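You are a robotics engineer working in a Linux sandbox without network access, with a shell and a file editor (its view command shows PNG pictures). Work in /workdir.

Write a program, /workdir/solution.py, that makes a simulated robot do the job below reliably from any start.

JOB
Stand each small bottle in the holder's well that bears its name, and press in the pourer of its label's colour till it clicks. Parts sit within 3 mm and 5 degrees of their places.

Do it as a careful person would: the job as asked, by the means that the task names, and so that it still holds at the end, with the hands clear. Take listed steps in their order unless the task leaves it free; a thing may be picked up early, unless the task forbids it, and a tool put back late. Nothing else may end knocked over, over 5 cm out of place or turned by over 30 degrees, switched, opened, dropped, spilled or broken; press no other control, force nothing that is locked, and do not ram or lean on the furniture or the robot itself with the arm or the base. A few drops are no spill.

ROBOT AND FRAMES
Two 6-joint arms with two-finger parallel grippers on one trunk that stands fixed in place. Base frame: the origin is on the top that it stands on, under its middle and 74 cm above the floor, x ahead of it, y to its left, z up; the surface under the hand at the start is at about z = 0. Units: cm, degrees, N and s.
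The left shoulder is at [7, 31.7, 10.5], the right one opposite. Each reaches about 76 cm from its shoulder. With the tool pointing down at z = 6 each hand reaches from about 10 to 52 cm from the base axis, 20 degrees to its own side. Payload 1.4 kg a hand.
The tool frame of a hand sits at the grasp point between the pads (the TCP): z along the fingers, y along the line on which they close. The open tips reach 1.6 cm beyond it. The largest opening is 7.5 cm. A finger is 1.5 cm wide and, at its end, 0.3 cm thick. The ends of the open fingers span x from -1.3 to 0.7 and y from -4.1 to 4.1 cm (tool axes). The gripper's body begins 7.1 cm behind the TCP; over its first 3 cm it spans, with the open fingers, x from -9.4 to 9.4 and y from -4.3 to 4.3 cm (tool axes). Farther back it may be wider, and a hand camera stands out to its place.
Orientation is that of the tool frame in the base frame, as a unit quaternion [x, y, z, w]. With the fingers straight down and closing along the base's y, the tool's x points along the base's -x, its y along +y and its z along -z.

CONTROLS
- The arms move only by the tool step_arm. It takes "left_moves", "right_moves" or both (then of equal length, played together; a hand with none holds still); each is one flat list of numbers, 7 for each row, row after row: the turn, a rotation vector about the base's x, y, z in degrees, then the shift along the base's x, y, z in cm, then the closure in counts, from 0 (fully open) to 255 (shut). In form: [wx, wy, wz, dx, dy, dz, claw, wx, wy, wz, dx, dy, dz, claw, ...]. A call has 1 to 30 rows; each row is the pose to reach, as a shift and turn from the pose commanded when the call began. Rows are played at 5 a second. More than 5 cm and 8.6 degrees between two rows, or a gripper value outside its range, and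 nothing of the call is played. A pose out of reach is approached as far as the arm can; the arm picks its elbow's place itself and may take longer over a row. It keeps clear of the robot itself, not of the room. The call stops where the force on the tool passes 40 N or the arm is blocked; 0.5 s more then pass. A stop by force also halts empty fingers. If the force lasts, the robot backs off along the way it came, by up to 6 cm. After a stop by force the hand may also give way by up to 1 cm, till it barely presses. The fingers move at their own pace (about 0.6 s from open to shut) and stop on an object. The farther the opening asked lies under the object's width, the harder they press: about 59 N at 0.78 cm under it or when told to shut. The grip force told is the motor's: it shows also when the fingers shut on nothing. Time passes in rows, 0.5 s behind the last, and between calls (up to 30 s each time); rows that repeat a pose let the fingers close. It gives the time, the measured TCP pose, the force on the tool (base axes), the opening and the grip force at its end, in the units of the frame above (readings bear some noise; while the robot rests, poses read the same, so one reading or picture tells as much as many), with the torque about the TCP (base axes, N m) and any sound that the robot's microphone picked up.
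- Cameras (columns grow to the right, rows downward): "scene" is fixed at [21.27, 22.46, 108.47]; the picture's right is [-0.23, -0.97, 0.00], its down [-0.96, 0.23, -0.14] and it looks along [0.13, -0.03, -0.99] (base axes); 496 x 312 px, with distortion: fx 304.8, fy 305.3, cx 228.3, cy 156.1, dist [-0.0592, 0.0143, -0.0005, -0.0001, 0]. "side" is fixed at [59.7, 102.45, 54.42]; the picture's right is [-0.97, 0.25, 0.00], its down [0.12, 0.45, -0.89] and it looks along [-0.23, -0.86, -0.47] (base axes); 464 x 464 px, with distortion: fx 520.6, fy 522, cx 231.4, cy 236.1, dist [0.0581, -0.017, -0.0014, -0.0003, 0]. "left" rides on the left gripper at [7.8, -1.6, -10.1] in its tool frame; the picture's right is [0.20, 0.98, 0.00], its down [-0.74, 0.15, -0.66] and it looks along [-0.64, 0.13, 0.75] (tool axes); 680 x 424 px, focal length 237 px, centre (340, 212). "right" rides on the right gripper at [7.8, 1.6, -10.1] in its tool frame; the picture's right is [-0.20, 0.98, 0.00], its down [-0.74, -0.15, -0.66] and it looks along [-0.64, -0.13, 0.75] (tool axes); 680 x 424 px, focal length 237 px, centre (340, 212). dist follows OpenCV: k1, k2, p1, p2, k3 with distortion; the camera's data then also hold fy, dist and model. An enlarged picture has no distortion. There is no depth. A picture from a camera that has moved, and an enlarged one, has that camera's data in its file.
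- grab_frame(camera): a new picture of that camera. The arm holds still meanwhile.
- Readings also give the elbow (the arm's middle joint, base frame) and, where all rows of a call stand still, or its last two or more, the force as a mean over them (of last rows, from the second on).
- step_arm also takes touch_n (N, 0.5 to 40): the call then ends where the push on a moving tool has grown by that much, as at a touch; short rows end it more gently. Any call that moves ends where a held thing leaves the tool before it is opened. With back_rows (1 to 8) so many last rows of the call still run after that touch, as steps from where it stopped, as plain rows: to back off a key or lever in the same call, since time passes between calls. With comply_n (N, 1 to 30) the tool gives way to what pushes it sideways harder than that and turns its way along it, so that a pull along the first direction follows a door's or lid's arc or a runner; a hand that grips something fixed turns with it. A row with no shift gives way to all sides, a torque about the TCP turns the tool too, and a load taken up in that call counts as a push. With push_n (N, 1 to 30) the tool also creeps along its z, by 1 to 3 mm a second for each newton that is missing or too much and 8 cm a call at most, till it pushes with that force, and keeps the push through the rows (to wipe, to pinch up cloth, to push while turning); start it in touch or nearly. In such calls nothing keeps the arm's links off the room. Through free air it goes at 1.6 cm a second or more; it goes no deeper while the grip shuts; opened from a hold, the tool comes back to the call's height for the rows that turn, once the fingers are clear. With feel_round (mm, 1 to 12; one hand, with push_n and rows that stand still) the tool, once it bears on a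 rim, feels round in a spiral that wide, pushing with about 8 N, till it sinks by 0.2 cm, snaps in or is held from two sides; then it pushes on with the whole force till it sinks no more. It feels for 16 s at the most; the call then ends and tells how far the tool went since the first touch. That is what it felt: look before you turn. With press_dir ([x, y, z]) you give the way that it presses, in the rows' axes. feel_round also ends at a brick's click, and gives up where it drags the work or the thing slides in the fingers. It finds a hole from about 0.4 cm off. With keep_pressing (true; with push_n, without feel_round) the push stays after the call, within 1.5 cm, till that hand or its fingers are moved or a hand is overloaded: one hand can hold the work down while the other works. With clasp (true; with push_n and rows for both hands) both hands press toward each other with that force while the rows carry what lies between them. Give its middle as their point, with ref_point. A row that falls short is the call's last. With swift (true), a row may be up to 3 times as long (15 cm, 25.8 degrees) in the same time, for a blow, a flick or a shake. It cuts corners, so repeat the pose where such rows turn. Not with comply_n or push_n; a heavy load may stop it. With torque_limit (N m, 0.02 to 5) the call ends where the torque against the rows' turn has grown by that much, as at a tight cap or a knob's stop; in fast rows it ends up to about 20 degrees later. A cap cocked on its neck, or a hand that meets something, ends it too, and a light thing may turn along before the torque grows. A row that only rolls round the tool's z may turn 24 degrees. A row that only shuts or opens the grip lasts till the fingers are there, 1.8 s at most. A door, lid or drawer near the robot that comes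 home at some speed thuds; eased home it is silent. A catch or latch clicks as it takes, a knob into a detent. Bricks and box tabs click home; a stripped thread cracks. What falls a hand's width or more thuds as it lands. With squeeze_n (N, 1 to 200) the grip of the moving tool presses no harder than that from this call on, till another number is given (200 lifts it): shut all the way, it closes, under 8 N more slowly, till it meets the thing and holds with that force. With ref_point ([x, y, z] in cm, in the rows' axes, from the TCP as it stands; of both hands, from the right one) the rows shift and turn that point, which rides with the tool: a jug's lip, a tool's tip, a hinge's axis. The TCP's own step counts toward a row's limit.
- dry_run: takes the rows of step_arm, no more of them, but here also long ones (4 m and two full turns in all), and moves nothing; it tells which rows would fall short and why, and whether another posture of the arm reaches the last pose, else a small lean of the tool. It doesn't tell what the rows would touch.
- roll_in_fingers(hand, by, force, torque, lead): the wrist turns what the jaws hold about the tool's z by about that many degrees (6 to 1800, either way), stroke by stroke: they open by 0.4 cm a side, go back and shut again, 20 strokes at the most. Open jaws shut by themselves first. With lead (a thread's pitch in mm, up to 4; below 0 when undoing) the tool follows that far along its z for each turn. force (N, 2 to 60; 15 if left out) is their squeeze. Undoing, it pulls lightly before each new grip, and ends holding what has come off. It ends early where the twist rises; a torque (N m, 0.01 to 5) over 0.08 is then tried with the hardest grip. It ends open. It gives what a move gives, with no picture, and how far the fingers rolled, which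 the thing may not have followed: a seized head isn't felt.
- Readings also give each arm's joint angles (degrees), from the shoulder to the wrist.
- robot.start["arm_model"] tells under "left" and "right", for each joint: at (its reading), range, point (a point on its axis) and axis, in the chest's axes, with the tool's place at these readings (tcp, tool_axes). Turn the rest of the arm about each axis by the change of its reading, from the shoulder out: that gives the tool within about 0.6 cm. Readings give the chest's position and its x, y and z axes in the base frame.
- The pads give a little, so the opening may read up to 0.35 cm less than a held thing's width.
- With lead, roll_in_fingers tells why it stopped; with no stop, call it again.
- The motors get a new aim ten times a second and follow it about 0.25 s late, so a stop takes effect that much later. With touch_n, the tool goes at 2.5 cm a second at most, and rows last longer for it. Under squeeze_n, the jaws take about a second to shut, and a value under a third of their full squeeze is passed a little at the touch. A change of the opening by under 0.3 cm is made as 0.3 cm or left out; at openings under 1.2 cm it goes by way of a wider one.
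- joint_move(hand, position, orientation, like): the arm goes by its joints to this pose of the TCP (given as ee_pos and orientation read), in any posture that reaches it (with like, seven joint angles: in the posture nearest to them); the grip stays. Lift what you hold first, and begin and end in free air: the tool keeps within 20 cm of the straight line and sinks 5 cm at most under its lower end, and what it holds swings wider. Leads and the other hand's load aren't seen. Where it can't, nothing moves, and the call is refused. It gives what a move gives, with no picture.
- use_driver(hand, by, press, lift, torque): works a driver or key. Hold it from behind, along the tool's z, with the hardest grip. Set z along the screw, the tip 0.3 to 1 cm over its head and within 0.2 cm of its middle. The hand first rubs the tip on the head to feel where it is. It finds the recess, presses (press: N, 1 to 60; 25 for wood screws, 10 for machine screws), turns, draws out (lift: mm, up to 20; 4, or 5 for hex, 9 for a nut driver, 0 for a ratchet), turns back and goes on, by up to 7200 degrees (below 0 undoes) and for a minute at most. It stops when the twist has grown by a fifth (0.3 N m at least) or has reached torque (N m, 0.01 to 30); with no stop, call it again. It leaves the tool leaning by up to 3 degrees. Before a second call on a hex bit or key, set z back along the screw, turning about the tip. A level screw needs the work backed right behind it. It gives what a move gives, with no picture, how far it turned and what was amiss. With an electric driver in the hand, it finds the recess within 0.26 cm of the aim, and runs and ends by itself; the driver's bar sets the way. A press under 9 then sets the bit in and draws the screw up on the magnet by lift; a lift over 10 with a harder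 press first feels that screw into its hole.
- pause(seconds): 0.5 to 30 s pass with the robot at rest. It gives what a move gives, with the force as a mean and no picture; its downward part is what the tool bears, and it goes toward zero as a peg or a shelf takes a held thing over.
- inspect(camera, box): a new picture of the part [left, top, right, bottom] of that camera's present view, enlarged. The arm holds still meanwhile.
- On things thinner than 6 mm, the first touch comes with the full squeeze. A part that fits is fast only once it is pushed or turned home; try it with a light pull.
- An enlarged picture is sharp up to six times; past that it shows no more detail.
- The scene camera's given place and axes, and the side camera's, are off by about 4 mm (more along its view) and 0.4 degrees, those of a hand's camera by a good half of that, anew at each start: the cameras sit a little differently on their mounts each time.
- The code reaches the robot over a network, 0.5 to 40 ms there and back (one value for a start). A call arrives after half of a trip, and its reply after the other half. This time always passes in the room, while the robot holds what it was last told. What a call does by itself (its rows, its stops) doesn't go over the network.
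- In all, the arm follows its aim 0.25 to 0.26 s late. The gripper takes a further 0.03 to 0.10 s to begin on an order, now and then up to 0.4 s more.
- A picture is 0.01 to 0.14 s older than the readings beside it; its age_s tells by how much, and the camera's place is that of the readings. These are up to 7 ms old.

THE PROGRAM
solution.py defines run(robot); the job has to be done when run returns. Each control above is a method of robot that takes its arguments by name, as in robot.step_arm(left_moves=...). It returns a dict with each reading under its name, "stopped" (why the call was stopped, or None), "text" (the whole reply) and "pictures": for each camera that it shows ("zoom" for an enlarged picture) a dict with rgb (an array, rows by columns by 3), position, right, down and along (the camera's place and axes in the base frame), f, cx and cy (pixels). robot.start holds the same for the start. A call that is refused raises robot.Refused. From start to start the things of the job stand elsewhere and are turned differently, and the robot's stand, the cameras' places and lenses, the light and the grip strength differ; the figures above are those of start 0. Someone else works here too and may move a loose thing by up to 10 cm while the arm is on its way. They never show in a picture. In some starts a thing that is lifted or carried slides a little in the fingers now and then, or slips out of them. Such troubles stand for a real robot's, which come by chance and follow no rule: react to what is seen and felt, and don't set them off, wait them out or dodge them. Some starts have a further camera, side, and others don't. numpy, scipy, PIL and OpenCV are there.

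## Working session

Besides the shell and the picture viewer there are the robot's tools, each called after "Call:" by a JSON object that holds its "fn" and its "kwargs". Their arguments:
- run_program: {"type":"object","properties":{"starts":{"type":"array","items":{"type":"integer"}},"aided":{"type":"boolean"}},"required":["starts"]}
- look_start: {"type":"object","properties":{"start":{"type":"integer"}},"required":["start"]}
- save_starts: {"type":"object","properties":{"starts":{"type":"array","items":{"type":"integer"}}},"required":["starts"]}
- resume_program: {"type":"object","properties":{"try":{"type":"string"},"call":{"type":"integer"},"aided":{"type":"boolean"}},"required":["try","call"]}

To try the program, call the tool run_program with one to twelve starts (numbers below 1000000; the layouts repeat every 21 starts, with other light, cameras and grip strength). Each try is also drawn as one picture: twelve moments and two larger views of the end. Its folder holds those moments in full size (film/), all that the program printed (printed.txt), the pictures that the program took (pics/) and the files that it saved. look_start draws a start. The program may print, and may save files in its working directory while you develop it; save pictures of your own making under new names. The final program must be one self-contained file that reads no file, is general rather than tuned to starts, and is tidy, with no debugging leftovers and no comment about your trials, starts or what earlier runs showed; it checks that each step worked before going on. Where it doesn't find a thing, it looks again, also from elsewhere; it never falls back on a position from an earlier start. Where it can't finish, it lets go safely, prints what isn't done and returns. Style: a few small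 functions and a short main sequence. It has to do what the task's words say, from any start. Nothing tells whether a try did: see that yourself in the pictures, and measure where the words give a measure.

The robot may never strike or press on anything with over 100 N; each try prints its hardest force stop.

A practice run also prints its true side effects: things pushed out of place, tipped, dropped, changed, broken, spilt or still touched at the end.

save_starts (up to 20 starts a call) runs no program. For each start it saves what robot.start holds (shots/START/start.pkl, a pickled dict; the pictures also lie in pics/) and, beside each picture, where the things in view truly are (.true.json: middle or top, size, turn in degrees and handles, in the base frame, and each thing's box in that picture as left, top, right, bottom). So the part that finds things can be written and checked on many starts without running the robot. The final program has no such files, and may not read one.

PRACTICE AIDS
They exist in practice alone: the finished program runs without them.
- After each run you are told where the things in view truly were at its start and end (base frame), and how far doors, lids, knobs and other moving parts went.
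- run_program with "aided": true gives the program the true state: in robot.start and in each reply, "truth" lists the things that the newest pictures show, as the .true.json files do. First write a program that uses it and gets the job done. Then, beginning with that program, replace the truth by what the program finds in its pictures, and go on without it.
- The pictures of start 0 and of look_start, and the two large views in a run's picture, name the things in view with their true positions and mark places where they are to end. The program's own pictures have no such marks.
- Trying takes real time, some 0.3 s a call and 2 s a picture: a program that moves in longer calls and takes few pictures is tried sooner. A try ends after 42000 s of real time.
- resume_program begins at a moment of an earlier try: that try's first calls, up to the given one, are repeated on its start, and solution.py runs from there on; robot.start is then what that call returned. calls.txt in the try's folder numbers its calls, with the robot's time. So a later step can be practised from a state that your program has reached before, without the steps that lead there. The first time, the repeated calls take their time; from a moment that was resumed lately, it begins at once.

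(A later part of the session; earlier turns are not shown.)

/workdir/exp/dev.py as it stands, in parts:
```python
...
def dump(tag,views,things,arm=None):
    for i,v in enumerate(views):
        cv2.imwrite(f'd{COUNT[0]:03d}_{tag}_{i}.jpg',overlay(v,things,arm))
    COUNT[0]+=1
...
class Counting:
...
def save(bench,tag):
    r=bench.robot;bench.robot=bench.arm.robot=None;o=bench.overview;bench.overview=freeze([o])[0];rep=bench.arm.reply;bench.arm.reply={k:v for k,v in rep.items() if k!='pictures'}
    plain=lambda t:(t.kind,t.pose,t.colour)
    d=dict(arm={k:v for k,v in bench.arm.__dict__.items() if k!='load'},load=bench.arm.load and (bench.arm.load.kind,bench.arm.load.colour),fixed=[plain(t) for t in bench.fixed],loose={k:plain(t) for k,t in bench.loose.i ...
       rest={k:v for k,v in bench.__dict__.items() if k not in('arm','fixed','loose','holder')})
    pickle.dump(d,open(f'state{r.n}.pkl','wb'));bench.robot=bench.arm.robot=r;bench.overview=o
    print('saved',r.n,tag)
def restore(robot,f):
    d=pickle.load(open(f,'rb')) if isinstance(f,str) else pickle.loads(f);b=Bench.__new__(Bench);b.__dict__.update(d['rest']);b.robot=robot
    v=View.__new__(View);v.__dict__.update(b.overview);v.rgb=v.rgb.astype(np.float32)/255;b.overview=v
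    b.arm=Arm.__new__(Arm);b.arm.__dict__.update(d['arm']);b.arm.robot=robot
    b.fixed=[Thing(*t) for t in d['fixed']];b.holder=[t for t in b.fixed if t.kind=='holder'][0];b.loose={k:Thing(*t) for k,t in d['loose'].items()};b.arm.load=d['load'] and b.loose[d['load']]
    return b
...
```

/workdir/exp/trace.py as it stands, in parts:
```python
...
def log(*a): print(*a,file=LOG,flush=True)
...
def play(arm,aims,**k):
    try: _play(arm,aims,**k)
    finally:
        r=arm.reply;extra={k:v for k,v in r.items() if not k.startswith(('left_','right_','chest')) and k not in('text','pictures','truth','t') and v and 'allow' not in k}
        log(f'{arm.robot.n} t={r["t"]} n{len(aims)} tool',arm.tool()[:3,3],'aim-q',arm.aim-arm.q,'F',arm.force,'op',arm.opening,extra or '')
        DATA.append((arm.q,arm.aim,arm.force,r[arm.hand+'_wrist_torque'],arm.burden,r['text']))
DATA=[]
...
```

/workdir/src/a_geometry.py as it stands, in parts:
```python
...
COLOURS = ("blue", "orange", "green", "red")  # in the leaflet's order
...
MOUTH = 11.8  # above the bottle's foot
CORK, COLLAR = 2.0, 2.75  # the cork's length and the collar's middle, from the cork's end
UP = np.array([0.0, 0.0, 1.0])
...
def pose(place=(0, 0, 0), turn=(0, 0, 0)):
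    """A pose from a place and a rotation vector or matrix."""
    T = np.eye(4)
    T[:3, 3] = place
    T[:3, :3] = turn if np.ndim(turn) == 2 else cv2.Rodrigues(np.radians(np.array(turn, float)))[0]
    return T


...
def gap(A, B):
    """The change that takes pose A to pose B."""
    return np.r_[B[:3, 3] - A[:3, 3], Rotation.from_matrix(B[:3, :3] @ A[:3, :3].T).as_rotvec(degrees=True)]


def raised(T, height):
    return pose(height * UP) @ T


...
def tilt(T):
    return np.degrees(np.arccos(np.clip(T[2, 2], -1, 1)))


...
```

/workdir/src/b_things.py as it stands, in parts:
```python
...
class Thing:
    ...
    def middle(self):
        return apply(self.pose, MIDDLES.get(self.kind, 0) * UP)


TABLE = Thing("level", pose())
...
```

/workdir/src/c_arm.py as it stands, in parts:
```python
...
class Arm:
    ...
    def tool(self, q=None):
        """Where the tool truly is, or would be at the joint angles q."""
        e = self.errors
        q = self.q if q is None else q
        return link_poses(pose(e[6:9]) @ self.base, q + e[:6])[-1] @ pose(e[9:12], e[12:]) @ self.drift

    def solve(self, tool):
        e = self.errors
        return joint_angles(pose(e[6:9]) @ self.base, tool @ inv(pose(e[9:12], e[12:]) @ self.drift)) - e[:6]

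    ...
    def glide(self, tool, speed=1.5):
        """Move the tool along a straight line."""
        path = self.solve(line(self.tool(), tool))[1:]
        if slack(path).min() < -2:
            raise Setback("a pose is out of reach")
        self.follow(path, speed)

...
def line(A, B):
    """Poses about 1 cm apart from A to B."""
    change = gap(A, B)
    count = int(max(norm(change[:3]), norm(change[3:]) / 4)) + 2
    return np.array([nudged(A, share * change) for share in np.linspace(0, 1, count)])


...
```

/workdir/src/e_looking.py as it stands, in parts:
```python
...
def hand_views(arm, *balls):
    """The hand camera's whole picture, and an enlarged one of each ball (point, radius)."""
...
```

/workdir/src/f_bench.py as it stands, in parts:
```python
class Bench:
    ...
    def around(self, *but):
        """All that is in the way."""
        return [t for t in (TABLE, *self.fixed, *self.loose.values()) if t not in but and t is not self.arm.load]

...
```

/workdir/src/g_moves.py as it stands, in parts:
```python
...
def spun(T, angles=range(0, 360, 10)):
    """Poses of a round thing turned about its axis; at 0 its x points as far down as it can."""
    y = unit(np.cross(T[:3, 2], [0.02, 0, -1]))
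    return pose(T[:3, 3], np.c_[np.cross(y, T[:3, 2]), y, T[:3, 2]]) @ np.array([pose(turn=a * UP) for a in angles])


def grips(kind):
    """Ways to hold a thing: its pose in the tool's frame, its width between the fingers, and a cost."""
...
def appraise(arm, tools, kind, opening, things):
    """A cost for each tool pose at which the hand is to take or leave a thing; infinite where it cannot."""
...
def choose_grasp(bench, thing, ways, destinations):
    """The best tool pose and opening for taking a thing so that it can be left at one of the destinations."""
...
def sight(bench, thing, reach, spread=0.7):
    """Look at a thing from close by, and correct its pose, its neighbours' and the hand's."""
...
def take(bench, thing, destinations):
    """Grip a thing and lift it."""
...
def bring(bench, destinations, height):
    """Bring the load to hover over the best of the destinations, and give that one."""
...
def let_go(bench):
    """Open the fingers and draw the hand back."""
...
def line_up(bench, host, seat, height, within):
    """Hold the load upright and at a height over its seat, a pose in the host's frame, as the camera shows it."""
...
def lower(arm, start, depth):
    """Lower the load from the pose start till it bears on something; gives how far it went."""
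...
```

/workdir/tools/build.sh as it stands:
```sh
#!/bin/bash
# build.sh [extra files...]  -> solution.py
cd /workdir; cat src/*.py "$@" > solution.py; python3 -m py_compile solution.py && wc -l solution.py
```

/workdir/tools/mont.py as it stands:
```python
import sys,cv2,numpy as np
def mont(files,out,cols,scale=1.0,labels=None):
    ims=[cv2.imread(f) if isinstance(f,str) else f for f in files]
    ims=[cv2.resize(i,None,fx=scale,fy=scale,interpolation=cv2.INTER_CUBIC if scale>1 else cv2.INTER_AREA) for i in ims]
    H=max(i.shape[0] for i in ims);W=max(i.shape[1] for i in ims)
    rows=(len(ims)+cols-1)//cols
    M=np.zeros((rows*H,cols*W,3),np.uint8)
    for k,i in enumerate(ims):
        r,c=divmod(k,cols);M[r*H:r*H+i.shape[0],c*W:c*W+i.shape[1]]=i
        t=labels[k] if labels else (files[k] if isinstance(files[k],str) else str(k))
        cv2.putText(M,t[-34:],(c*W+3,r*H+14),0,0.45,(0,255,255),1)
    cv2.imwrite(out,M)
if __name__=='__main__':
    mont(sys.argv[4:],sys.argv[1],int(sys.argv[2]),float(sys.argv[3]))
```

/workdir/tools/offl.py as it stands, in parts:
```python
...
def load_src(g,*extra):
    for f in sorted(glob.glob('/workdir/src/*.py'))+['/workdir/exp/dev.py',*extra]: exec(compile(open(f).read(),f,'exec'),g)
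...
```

View /workdir/v/a.png

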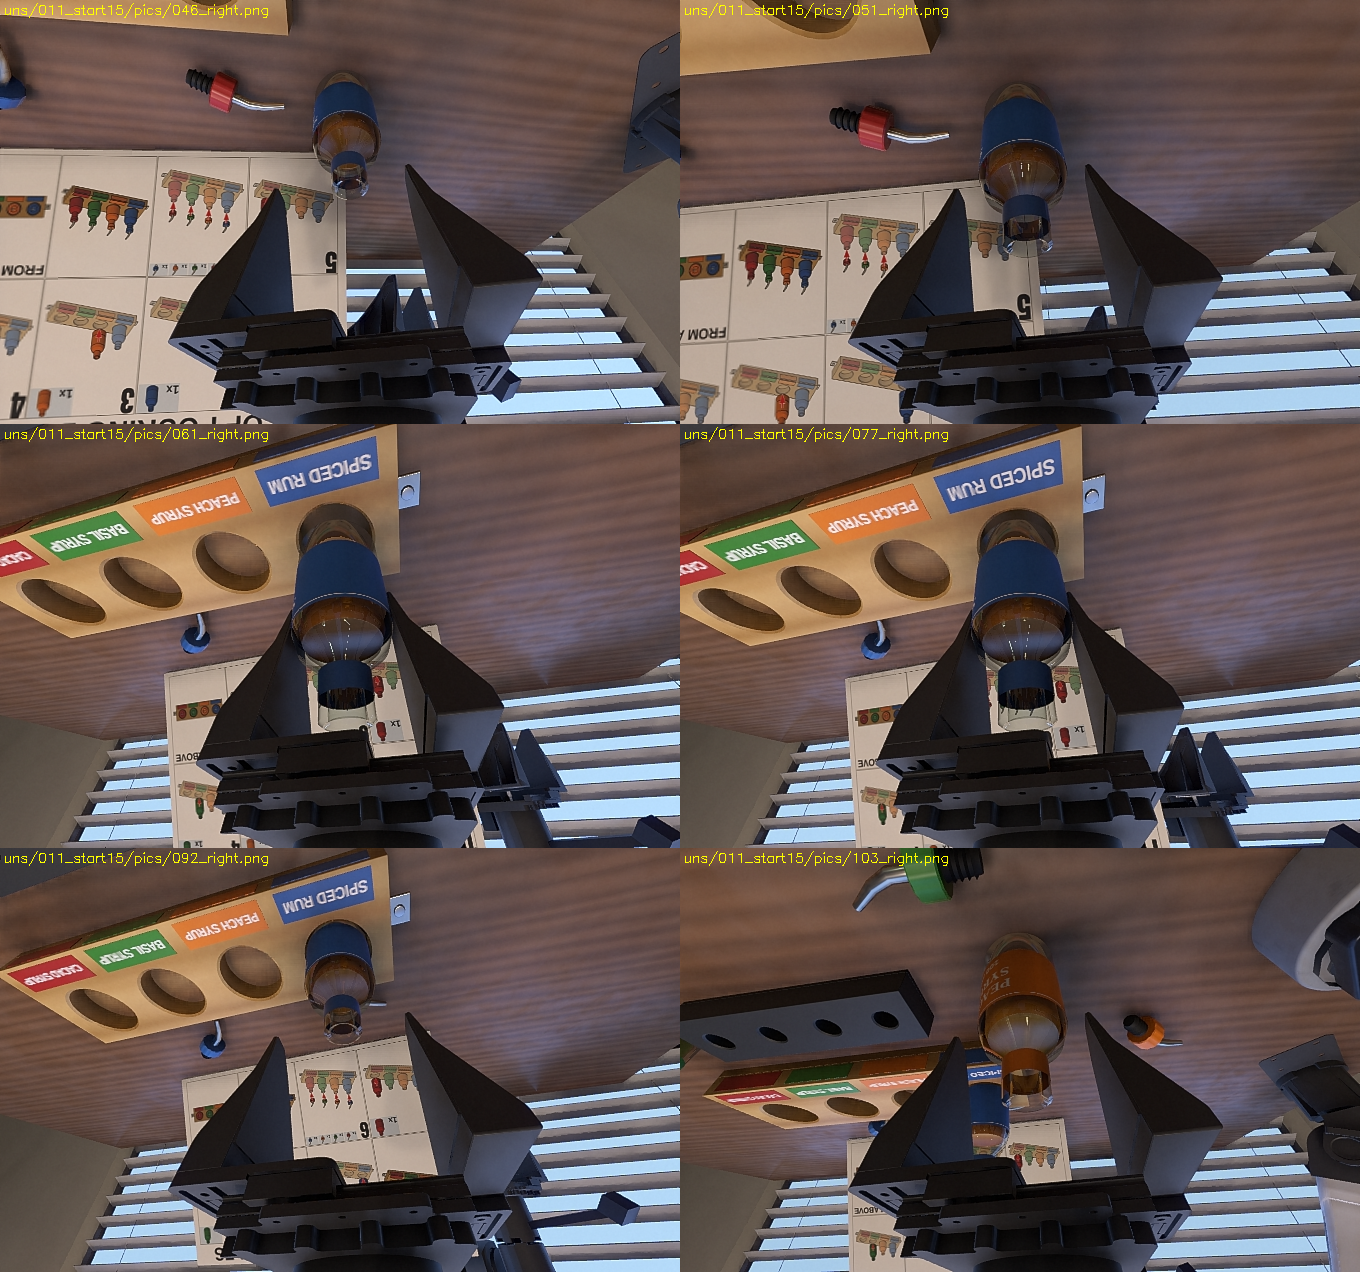

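```bash
cd /workdir; cat > exp/t10.py <<'E'
from tools.offl import *
load_src(globals())
b=restore(None,'runs/011_start15/state78.pkl');arm=b.arm
bot=b.loose['bottle','blue'];seats=spun(bot.pose@pose((MOUTH-CORK)*UP))
for c in COLOURS:
    p=b.loose['pourer',c];t=time.time();tool,op=choose_grasp(b,p,grips('pourer'),seats)
    print(c,p.middle(),p.pose[:3,2],p.pose[:3,0],f'{time.time()-t:.1f}s',op)
    if tool is not None:
        held=inv(tool)@p.pose;cs=appraise(arm,seats@inv(held),'pourer',5,b.around(TABLE,p));print('  q',arm.solve(tool),'held',held[:3,3],held[:3,2],'dest',cs.min(),arm.solve(seats[cs.argmin()]@inv(held)))
E
python3 - < exp/t10.py
```

```text
blue [ 52.59 -15.59   1.46] [-0.99  0.16  0.01] [-0.14 -0.86  0.5 ] 0.2s 5.2
  q [ 21.21  33.03  -2.89 -58.07 -15.46 -28.75] held [-2.38 -0.    1.98] [ 0.87 -0.   -0.5 ] dest 2.3944860084683315 [ 11.93  13.55  24.06 -29.7   57.93 -81.38]
orange [15.05  0.11  1.5 ] [-0.02  1.   -0.  ] [-0. -0. -1.] 0.2s 5.2
  q [ 79.15  31.31   0.37 -23.91  -4.57  10.19] held [2.71 0.   1.08] [-0.98 -0.   -0.17] dest 1.8635827944068852 [  18.22  -21.76   62.72 -114.08   55.51   13.35]
green [ 15.04 -21.47   1.5 ] [ 0.71 -0.71  0.01] [ 0.62  0.61 -0.5 ] 0.3s 5.2
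  q [  0.73  -6.28  56.79 -31.18  19.34 -43.01] held [2.38 0.   1.98] [-0.87  0.   -0.5 ] dest 0.7095819247404731 [ 39.32 -29.03  50.93 -83.12   6.5    2.38]
red [38.91 -2.69  1.46] [-0.31  0.95 -0.  ] [ 0.  0. -1.] 0.3s 4.2
  q [ 55.    44.59 -18.77 -24.17 -23.64  49.21] held [2.58 0.   2.04] [-0.94 -0.   -0.34] dest 0.788754149023758 [ 31.71 -33.71  60.4  -96.4   21.9    6.8 ]
```

```bash
cd /workdir; cat > tools/embed.py <<'E'
import sys,base64,zlib,pickle
d=pickle.load(open(sys.argv[1],'rb'));d['rest']['overview']['rgb']=d['rest']['overview']['rgb'][:2,:2]
open('exp/state.py','w').write('import base64,zlib\nSTATE=zlib.decompress(base64.b64decode(%r))\n'%base64.b64encode(zlib.compress(pickle.dumps(d))))
E
python3 tools/embed.py runs/011_start15/state78.pkl
cat > exp/e7.py <<'E'
def run(robot):
    robot=Counting(robot);b=restore(robot,STATE);robot.n=78;arm=b.arm
    bot=b.loose['bottle','blue'];p=b.loose['pourer','blue'];seat=pose((MOUTH-CORK)*UP);seats=spun(bot.pose@seat)
    try:
        take(b,p,seats);save(b,'taken')
        bring(b,seats,4)
        start=line_up(b,bot,seat,CORK+.6,.08);save(b,'lined')
        print('gone',lower(arm,start,2.6))
        v=hand_views(arm,((arm.tool()@p.pose)[:3,3],4));dump('in',v,[p,bot],arm);save(b,'lowered')
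        let_go(b);sight(b,p,.5,.3);print(gap(bot.pose@seat,p.pose),tilt(p.pose));save(b,'released')
    finally: pickle.dump(DATA,open('data.pkl','wb'))
E
tools/build.sh exp/dev.py exp/trace.py exp/state.py exp/e7.py; sed -n 76,80p runs/011_start15/calls.txt
```

```text
1151 solution.py
76 96.4 s step_arm
77 96.4 s grab_frame
78 96.4 s inspect
79 98.2 s step_arm
80 100.4 s step_arm
```

Call:
{"fn": "resume_program", "kwargs": {"try": "runs/011_start15", "call": 78}}

```text
start 15: the program crashed; ended at 120 s after 17 calls; force stops 0; side effects: sp rum pourer is still touched; picture: runs/012_start15/film.png
truly, at the start (base frame, cm): spiced rum bottle middle [31.5, 5.8, 5.9], turned 54.0 degrees; peach syrup bottle middle [17.0, -13.3, 5.9], turned 1.0 degrees; basil syrup bottle middle [42.4, -36.7, 5.9], turned 92.0 degrees; cacao syrup bottle middle [52.5, -46.7, 5.9], turned -160.0 degrees; blue pourer middle [51.0, -14.9, 1.5], turned -99.0 degrees; orange pourer middle [14.5, 1.7, 1.5], turned -179.0 degrees; green pourer middle [15.5, -21.9, 1.5], turned 44.0 degrees; red pourer middle [38.1, -1.1, 1.5], turned -162.0 degrees; pourer block middle [31.1, -25.5, 1.4], turned -45.0 degrees; leaflet middle [57.2, 3.2, 13.3], turned -43.0 degrees
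truly, at the end (base frame, cm): spiced rum bottle middle [31.0, -7.7, 6.9], turned 44.0 degrees; peach syrup bottle middle [17.0, -13.3, 5.9], turned 1.0 degrees; basil syrup bottle middle [42.4, -36.7, 5.9], turned 92.0 degrees; cacao syrup bottle middle [52.5, -46.7, 5.9], turned -160.0 degrees; blue pourer middle [30.6, -7.7, 18.3], turned -174.0 degrees; orange pourer middle [14.5, 1.7, 1.5], turned -179.0 degrees; green pourer middle [15.5, -21.9, 1.5], turned 44.0 degrees; red pourer middle [35.5, -2.0, 1.5], turned 18.0 degrees; pourer block middle [31.1, -25.5, 1.4], turned -45.0 degrees; leaflet middle [57.2, 3.2, 13.3], turned -43.0 degrees
saved 92 taken
Traceback (most recent call last):
  File "solution.py", line 1147, in run
    start=line_up(b,bot,seat,CORK+.6,.08);save(b,'lined')
  File "solution.py", line 1136, in g
    t=time.time();log('>>',f.__name__);r=f(*a,**k);log('<<',f.__name__,f'{time.time()-t:.1f}s',r if np.isscalar(r) else '');return r
                                         ~^^^^^^^^
  File "solution.py", line 1023, in line_up
    raise Setback(f"the {load.colour} {load.kind} or its place is not seen")
<run_path>.Setback: the blue pourer or its place is not seen
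```

```bash
cd /workdir; cut -c1-250 runs/012_start15/log.txt; ls runs/012_start15/pics | grep png | tail -8;  python3 tools/mont.py v/a.png 2 1 runs/012_start15/d*.jpg $(ls runs/012_start15/pics/*right.png | tail -1)
```

```text
>> take
>> choose_grasp
<< choose_grasp 0.3s 
79 t=98.4 n5 tool [30.32 -9.   15.29] aim-q [ 0.17 -1.41 -0.73  0.54 -0.5  -0.35] F [ 0.33  0.11 -0.99] op 5.21 
80 t=102.2 n14 tool [ 49.12 -15.02   6.86] aim-q [-0.23  1.29 -0.02 -0.28 -0.62 -0.96] F [-0.6  0.9  1.4] op 5.21 
 look d000 hand [-0.12  0.17  0.03  0.16  0.01  0.42] | holder 6.9  | pourerblue [0.88 0.22] [ 0.08  0.   -0.06  0.08  0.5  -0.25]
>> choose_grasp
<< choose_grasp 0.2s 
83 t=104.1 n5 tool [ 49.06 -14.89   7.02] aim-q [-0.2   1.22 -0.01 -0.14 -0.65 -0.95] F [0.1  0.23 0.73] op 5.21 
84 t=106.1 n7 tool [ 51.08 -15.03   4.24] aim-q [-0.37  1.42 -1.26 -0.59  0.39  0.5 ] F [-2.7 -1.   0.2] op 5.21 
85 t=107.0 n2 tool [ 51.1  -15.07   4.26] aim-q [-0.33  1.44 -1.25  0.59  0.41  0.4 ] F [-0.8 -0.3  0. ] op 5.21 
86 t=107.9 n2 tool [ 51.19 -15.21   4.16] aim-q [-0.45  1.49 -1.3   0.73  0.41  0.4 ] F [-3.7 -0.4 -1.4] op 5.21 
 look d001 hand [ 0.07  0.04 -0.01 -0.01 -0.17 -0.18] | holder 4.6  | pourerblue [0.82 0.11] [ 0.05 -0.03 -0.03 -0.05 -0.09 -0.09]
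89 t=109.8 n6 tool [ 52.66 -15.45   2.05] aim-q [-0.43  1.5  -1.17 -0.37  0.31  0.39] F [-3.7 -0.7  0.4] op 5.21 
90 t=110.7 n2 tool [ 52.62 -15.5    1.9 ] aim-q [-0.37  1.29 -1.09  1.01  0.29  0.5 ] F [-2.6 -1.1 -0.1] op 5.21 
91 t=112.4 n5 tool [ 52.63 -15.5    1.9 ] aim-q [-0.4   1.28 -1.08  1.03  0.38  0.5 ] F [-2.28 -0.29  0.44] op 2.83 
92 t=114.9 n10 tool [ 52.6  -15.6    5.64] aim-q [-0.28 -1.75 -0.96  0.49  0.3   0.39] F [ 1.1  0.5 -2.4] op 2.83 
<< take 14.1s 
>> bring
93 t=119.7 n20 tool [31.42 -8.74 17.04] aim-q [-0.29  0.88  0.59  0.37  1.42 -0.86] F [ 0.8 -0.3  1.3] op 2.83 
<< bring 4.7s 
>> line_up
 look d002 hand [ 0.09  0.26  0.51  0.02 -0.23 -0.09] | holder 2.7  | pourerblue [0.67 0.12] [-0.09 -0.04 -0.19 -0.37 -5.07 -0.79] | bottleblue [0.19 0.2  0.1 ] [-0.08  0.12  0.    0.14 -0.03  0.  ]
095_zoom.png
099_right.png
100_zoom.png
106_right.png
107_zoom.png
114_right.png
115_zoom.png
```

View /workdir/v/a.png

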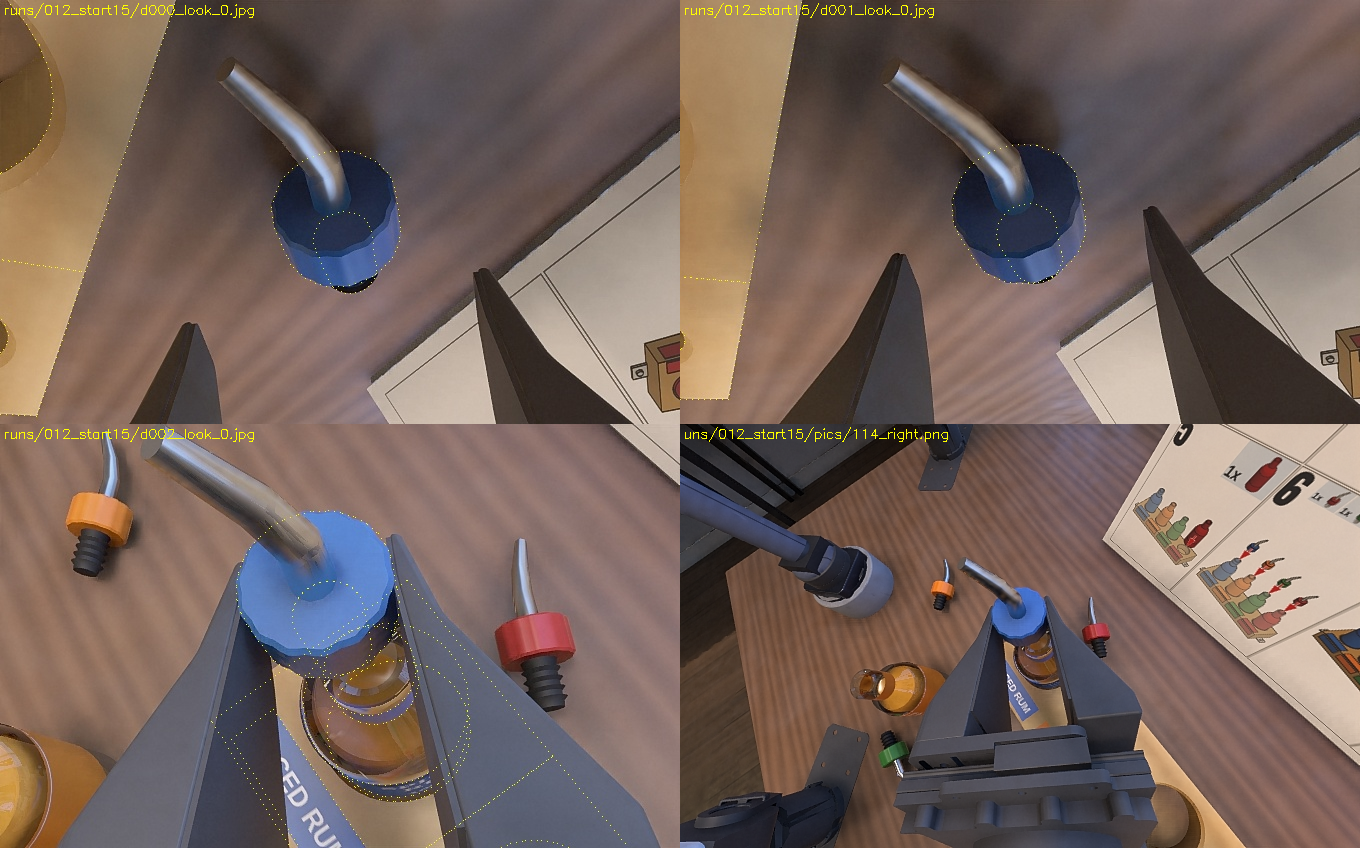

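```bash
cd /workdir; sed -i "s/p=b.loose\['pourer','blue'\]/p=b.loose['pourer','green']/" exp/e7.py; tools/build.sh exp/dev.py exp/trace.py exp/state.py exp/e7.py
```

```text
1151 solution.py
```

Call:
{"fn": "resume_program", "kwargs": {"try": "runs/011_start15", "call": 78}}

```text
start 15: the program crashed; ended at 140 s after 42 calls; force stops 0; side effects: none; picture: runs/013_start15/film.png
truly, at the start (base frame, cm): spiced rum bottle middle [31.5, 5.8, 5.9], turned 54.0 degrees; peach syrup bottle middle [17.0, -13.3, 5.9], turned 1.0 degrees; basil syrup bottle middle [42.4, -36.7, 5.9], turned 92.0 degrees; cacao syrup bottle middle [52.5, -46.7, 5.9], turned -160.0 degrees; blue pourer middle [51.0, -14.9, 1.5], turned -99.0 degrees; orange pourer middle [14.5, 1.7, 1.5], turned -179.0 degrees; green pourer middle [15.5, -21.9, 1.5], turned 44.0 degrees; red pourer middle [38.1, -1.1, 1.5], turned -162.0 degrees; pourer block middle [31.1, -25.5, 1.4], turned -45.0 degrees; leaflet middle [57.2, 3.2, 13.3], turned -43.0 degrees
truly, at the end (base frame, cm): spiced rum bottle middle [30.9, -7.7, 6.9], turned 44.0 degrees; peach syrup bottle middle [17.0, -13.3, 5.9], turned 1.0 degrees; basil syrup bottle middle [42.4, -36.7, 5.9], turned 92.0 degrees; cacao syrup bottle middle [52.5, -46.7, 5.9], turned -160.0 degrees; blue pourer middle [51.0, -14.9, 1.5], turned -99.0 degrees; orange pourer middle [14.5, 1.7, 1.5], turned -179.0 degrees; green pourer middle [30.9, -7.6, 14.8], turned 127.0 degrees; red pourer middle [35.5, -2.0, 1.5], turned 18.0 degrees; pourer block middle [31.1, -25.5, 1.4], turned -45.0 degrees; leaflet middle [57.2, 3.2, 13.3], turned -43.0 degrees
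saved 92 taken
saved 111 lined
gone 0.5400435353835888
saved 116 lowered
Traceback (most recent call last):
  File "solution.py", line 1150, in run
    let_go(b);sight(b,p,.5,.3);print(gap(bot.pose@seat,p.pose),tilt(p.pose));save(b,'released')
              ~~~~~^^^^^^^^^^^
  File "solution.py", line 940, in sight
    raise Setback(f"the {thing.colour} {thing.kind} is not where it was")
<run_path>.Setback: the green pourer is not where it was
```

```bash
cd /workdir; cut -c1-250 runs/013_start15/log.txt | sed -n '/>> bring/,$p'; ls runs/013_start15/*.jpg;  python3 tools/mont.py v/a.png 2 1 $(ls runs/013_start15/d*.jpg | tail -5) $(ls runs/013_start15/pics/*right.png | tail -2|head -1)
```

```text
>> bring
93 t=121.5 n22 tool [30.69 -8.5  17.49] aim-q [ 0.51  0.86  0.37 -1.1   0.37  0.65] F [ 0.8 -0.3  0.9] op 2.86 
<< bring 4.2s 
>> line_up
 look d002 hand [-0.06 -0.13 -0.19 -0.07 -0.13 -0.14] | holder 3.1  | pourergreen [0.63 0.46] [-0.1   0.04 -0.21 -0.08 -2.17  0.3 ] | bottleblue [0.11 0.14 0.79] [ 0.02  0.04  0.    0.24 -0.15 -0.  ]
96 t=123.2 n5 tool [30.96 -8.37 15.86] aim-q [ 0.35  0.57  0.53 -1.15 -0.48  0.57] F [-0.9 -0.7  0.6] op 2.86 
97 t=124.1 n2 tool [31.1  -8.43 16.01] aim-q [-0.14 -0.86 -0.95 -1.08  0.87 -0.64] F [-0.4  0.1 -1.7] op 2.86 
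98 t=125.0 n2 tool [31.04 -8.29 16.43] aim-q [-0.08 -0.42 -1.06 -0.98  0.25 -0.76] F [ 0.3  0.1 -0.8] op 2.86 
99 t=126.2 n2 tool [31.02 -8.2  16.13] aim-q [ 0.27  0.6  -1.21  0.64 -0.62 -0.67] F [-0.7 -1.4 -1.1] op 2.86 
 look d003 hand [ 0.06  0.05  0.01  0.01 -0.3   0.08] | holder 3.4  | pourergreen [0.61 0.56] [ 0.11  0.02 -0.13  0.15 -0.15 -0.11] | bottleblue [0.19 0.25 0.79] [-0.03 -0.03 -0.   -0.04 -0.01 -0.  ]
102 t=127.5 n3 tool [31.17 -8.12 16.24] aim-q [-0.54  0.77 -1.55  1.12  1.02  0.91] F [-1.9 -1.9 -1.9] op 2.86 
103 t=128.6 n2 tool [31.19 -8.24 16.25] aim-q [-0.69  0.77 -1.45  0.81  0.94  0.73] F [-2.   0.1 -1.9] op 2.86 
104 t=129.7 n3 tool [31.32 -8.37 16.04] aim-q [-0.49  0.47  0.88 -1.26 -0.72 -0.65] F [-1.1  0.1  0.3] op 2.86 
 look d004 hand [-0.15  0.15  0.03  0.07 -0.09  0.39] | holder 3.3  | pourergreen [0.57 0.59] [ 0.02  0.02 -0.01 -0.14  0.35  0.32] | bottleblue [0.18 0.33 0.79] [-0.   -0.02 -0.   -0.07 -0.06 -0.  ]
107 t=130.8 n2 tool [31.27 -8.39 16.09] aim-q [-0.5  -0.4   0.61 -1.24 -0.49  0.61] F [0.1 1.  0.8] op 2.86 
108 t=131.9 n3 tool [31.35 -8.24 16.33] aim-q [-0.53 -0.44 -1.5  -0.91  1.   -0.57] F [-0.2  0.8 -2.6] op 2.86 
109 t=133.0 n3 tool [31.25 -8.27 16.42] aim-q [-0.51 -0.17 -1.51  0.89  0.91 -0.27] F [-0.1  1.2 -1.4] op 2.86 
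 look d005 hand [-0.03 -0.09 -0.07  0.05  0.   -0.05] | holder 3.5  | pourergreen [0.6  0.55] [-0.    0.   -0.01  0.09 -0.16 -0.07] | bottleblue [0.17 0.19 0.82] [ 0.02  0.02  0.    0.15 -0.15 -0.  ]
<< line_up 12.6s 
>> lower
112 t=134.3 n3 tool [31.18 -8.24 15.94] aim-q [ 0.22  0.9   0.7  -1.43 -0.96 -0.27] F [-0.5  0.   0.1] op 2.86 
113 t=135.2 n2 tool [31.42 -8.39 15.72] aim-q [-0.27  0.86  1.29 -1.96 -0.86 -0.28] F [-0.3 -0.4  2. ] op 2.86 
114 t=136.2 n2 tool [31.77 -7.98 15.72] aim-q [ 0.23  0.88  1.33 -0.02 -0.77 -0.28] F [-1.3 -1.2  2.1] op 2.86 
<< lower 2.7s 0.5400435353835888
>> let_go
117 t=137.9 n5 tool [31.55 -8.15 15.09] aim-q [ 0.18  0.91  0.46  0.01 -0.7  -0.27] F [-0.21 -0.17  1.16] op 5.05 
118 t=140.2 n9 tool [ 27.97 -11.84  18.25] aim-q [-0.27 -0.29 -1.38  0.91  0.47  0.8 ] F [ 0.2  0.6 -1.5] op 5.05 
<< let_go 2.1s 
 look d007 hand [-0.12 -0.07  0.24  0.02  0.37  0.29] | holder 4.4  | bottleblue [0.22 0.44 0.72] [ 0.3   0.43 -0.01  0.01 -0.01 -0.02] | pourergreen [0.07 0.15] [ 0.44  0.07  0.06  3.17 -8.35 -0.17]
runs/013_start15/d000_look_0.jpg
runs/013_start15/d001_look_0.jpg
runs/013_start15/d002_look_0.jpg
runs/013_start15/d003_look_0.jpg
runs/013_start15/d004_look_0.jpg
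runs/013_start15/d005_look_0.jpg
runs/013_start15/d006_in_0.jpg
runs/013_start15/d006_in_1.jpg
runs/013_start15/d007_look_0.jpg
```

View /workdir/v/a.png

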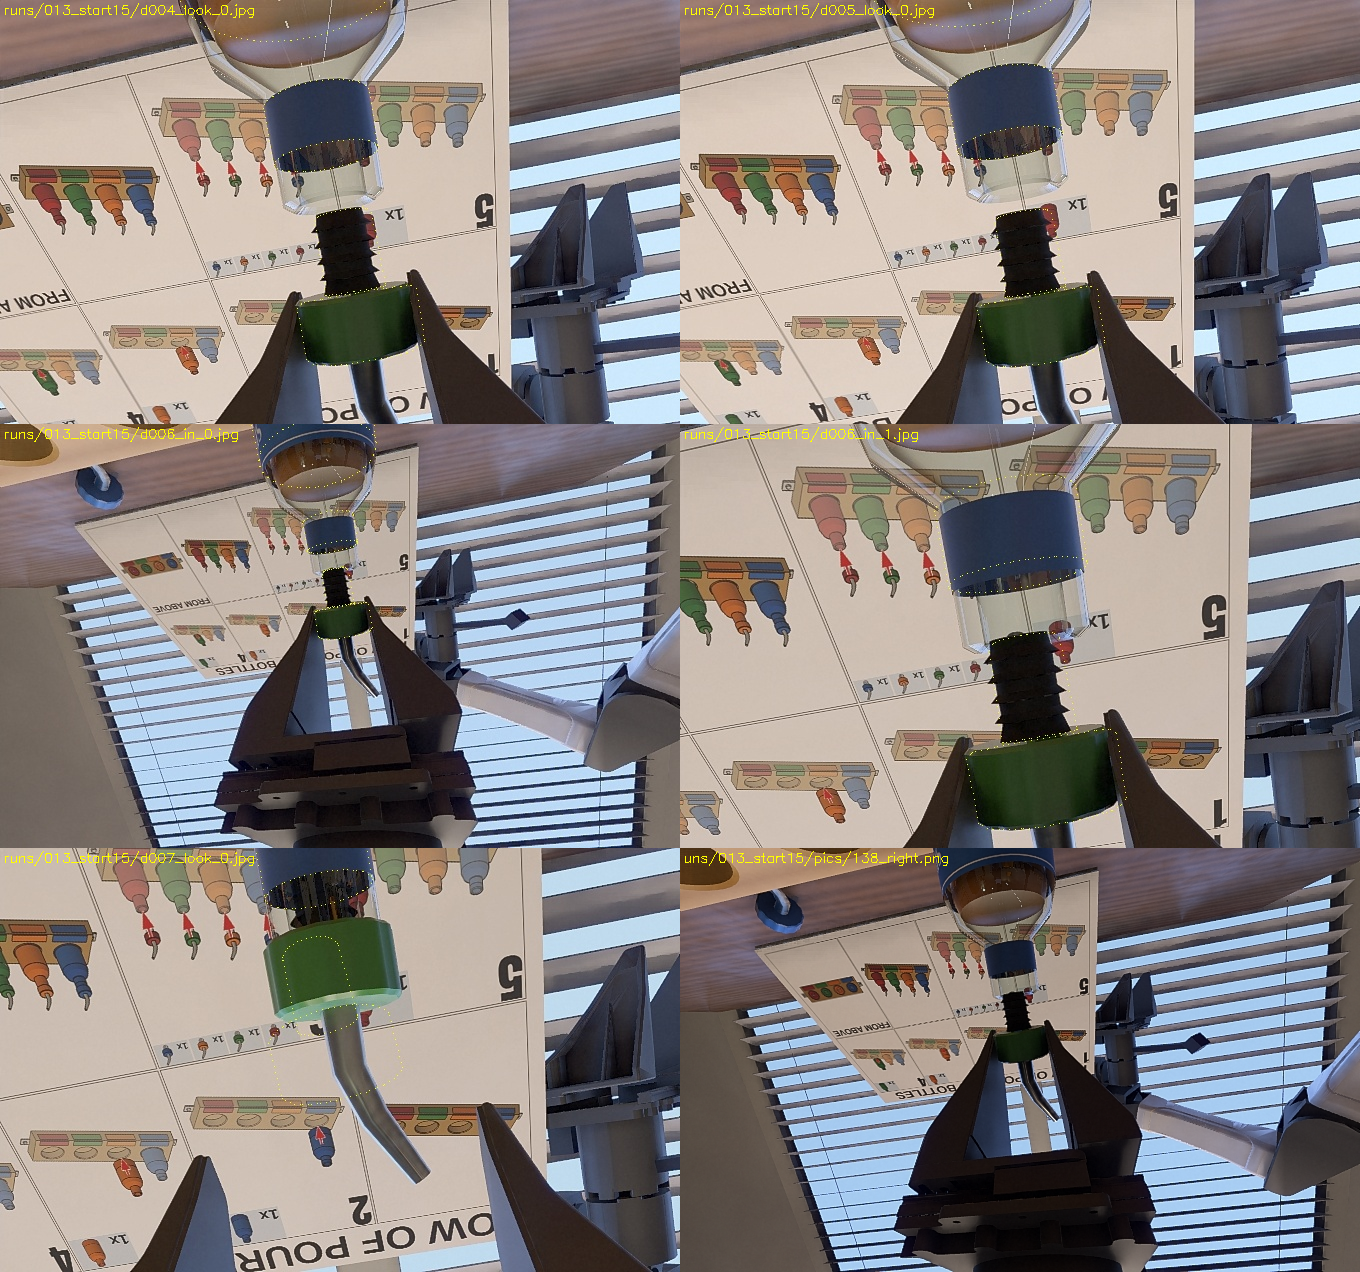

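```bash
cd /workdir; python3 tools/embed.py runs/013_start15/state111.pkl
cat > exp/e8.py <<'E'
def run(robot):
    robot=Counting(robot);b=restore(robot,STATE);robot.n=111;arm=b.arm
    arm.glide(raised(arm.tool(),4));c=arm.q.copy();rng=np.random.default_rng(0);out=[]
    def go(aims,tag):
        arm.play([c+a for a in aims]);out.append((tag,arm.aim-c,arm.q-c))
    for a in np.r_[np.arange(0,2.5,.2),np.arange(2.4,-2.5,-.2),np.arange(-2.4,.1,.2)]: go([np.ones(6)*a]*2,'slow')
    for k in range(40):
        a=rng.normal(0,1.2,6);go([a]*2,'jump')
    for k in range(30):
        a=rng.normal(0,1.2,6);go(list(np.linspace(arm.aim-c,a,7)[1:])+[a],'ramp')
    F=np.array([.4,.8,1.1,1.1,.75,.7])
    for k in range(20):
        a=rng.normal(0,.7,6);go([a+F*s for s in np.repeat([1.5,-1.35,1.2,-1.1,1,-.9,.8,-.7,0],2)],'dither')
    pickle.dump(out,open('steps.pkl','wb'))
E
tools/build.sh exp/dev.py exp/trace.py exp/state.py exp/e8.py; sed -n 109,113p runs/013_start15/calls.txt
```

```text
1154 solution.py
109 133.0 s step_arm
110 133.0 s grab_frame
111 133.1 s inspect
112 134.3 s step_arm
113 135.2 s step_arm
```

Call:
{"fn": "resume_program", "kwargs": {"try": "runs/013_start15", "call": 111}}

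```text
start 15: the program crashed; ended at 275 s after 123 calls; force stops 0; side effects: sp basil pourer is still touched; picture: runs/014_start15/film.png
truly, at the start (base frame, cm): spiced rum bottle middle [31.5, 5.8, 5.9], turned 54.0 degrees; peach syrup bottle middle [17.0, -13.3, 5.9], turned 1.0 degrees; basil syrup bottle middle [42.4, -36.7, 5.9], turned 92.0 degrees; cacao syrup bottle middle [52.5, -46.7, 5.9], turned -160.0 degrees; blue pourer middle [51.0, -14.9, 1.5], turned -99.0 degrees; orange pourer middle [14.5, 1.7, 1.5], turned -179.0 degrees; green pourer middle [15.5, -21.9, 1.5], turned 44.0 degrees; red pourer middle [38.1, -1.1, 1.5], turned -162.0 degrees; pourer block middle [31.1, -25.5, 1.4], turned -45.0 degrees; leaflet middle [57.2, 3.2, 13.3], turned -43.0 degrees
truly, at the end (base frame, cm): spiced rum bottle middle [31.0, -7.7, 6.9], turned 44.0 degrees; peach syrup bottle middle [17.0, -13.3, 5.9], turned 1.0 degrees; basil syrup bottle middle [42.4, -36.7, 5.9], turned 92.0 degrees; cacao syrup bottle middle [52.5, -46.7, 5.9], turned -160.0 degrees; blue pourer middle [51.0, -14.9, 1.5], turned -99.0 degrees; orange pourer middle [14.5, 1.7, 1.5], turned -179.0 degrees; green pourer middle [31.6, -7.6, 21.0], turned 126.0 degrees; red pourer middle [35.5, -2.0, 1.5], turned 18.0 degrees; pourer block middle [31.1, -25.5, 1.4], turned -45.0 degrees; leaflet middle [57.2, 3.2, 13.3], turned -43.0 degrees
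Traceback (most recent call last):
  File "solution.py", line 1153, in run
    a=rng.normal(0,.7,6);go([a+F*s for s in np.repeat([1.5,-1.35,1.2,-1.1,1,-.9,.8,-.7,0],2)],'dither')
                         ~~^^^^^^^^^^^^^^^^^^^^^^^^^^^^^^^^^^^^^^^^^^^^^^^^^^^^^^^^^^^^^^^^^^^^^^^^^^^^
  File "solution.py", line 1145, in go
    arm.play([c+a for a in aims]);out.append((tag,arm.aim-c,arm.q-c))
    ~~~~~~~~^^^^^^^^^^^^^^^^^^^^^
  File "solution.py", line 1127, in play
    try: _play(arm,aims,**k)
         ~~~~~^^^^^^^^^^^^^^
  File "solution.py", line 294, in play
    self.read(self.robot.step_arm(**{self.hand + "_moves": np.ravel(rows).tolist()}, **options))
              ~~~~~~~~~~~~~~~~~~~^^^^^^^^^^^^^^^^^^^^^^^^^^^^^^^^^^^^^^^^^^^^^^^^^^^^^^^^^^^^^^
  File "solution.py", line 1097, in g
    s.n+=1;rep=f(**kw)
               ~^^^^^^
Refused: row 3 steps farther than a row can; nothing moved
```

```bash
cd /workdir; cat > exp/t11.py <<'E'
import re,numpy as np,cv2
np.set_printoptions(precision=2,suppress=True,linewidth=170)
L=[l for l in open('runs/014_start15/log.txt') if 'aim-q' in l][1:]
E=np.array([[float(x) for x in re.search(r'aim-q \[(.*?)\]',l).group(1).split()] for l in L])
rng=np.random.default_rng(0)
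A=[np.ones(6)*a for a in np.r_[np.arange(0,2.5,.2),np.arange(2.4,-2.5,-.2),np.arange(-2.4,.1,.2)]];n0=len(A)
A+=[rng.normal(0,1.2,6) for k in range(70)]
A=np.array(A);E=E[:len(A)];Q=A-E
im=np.full((900,1500,3),255,np.uint8)
for j in range(6):
    for r,(sl,col) in enumerate(((slice(0,n0),(255,0,0)),(slice(n0,n0+40),(0,0,255)),(slice(n0+40,None),(0,150,0)))):
        ox,oy=125+250*j,150+300*r
        cv2.line(im,(ox-120,oy),(ox+120,oy),(200,200,200));cv2.line(im,(ox,oy-140),(ox,oy+140),(200,200,200))
        for k in(-1,1): cv2.line(im,(ox-120,oy+60*k),(ox+120,oy+60*k),(230,230,230))
        idx=np.arange(len(A))[sl]
        for i in idx:
            if r==0: p=(int(ox+A[i,j]*45),int(oy-Q[i,j]*45));cv2.circle(im,p,2,col,-1)
            else: p=(int(ox+(A[i,j]-Q[i-1,j])*30),int(oy-E[i,j]*60));cv2.circle(im,p,2,col,-1)
cv2.imwrite('v/a.png',im)
E
python3 - < exp/t11.py
```

```text
(no output)
```

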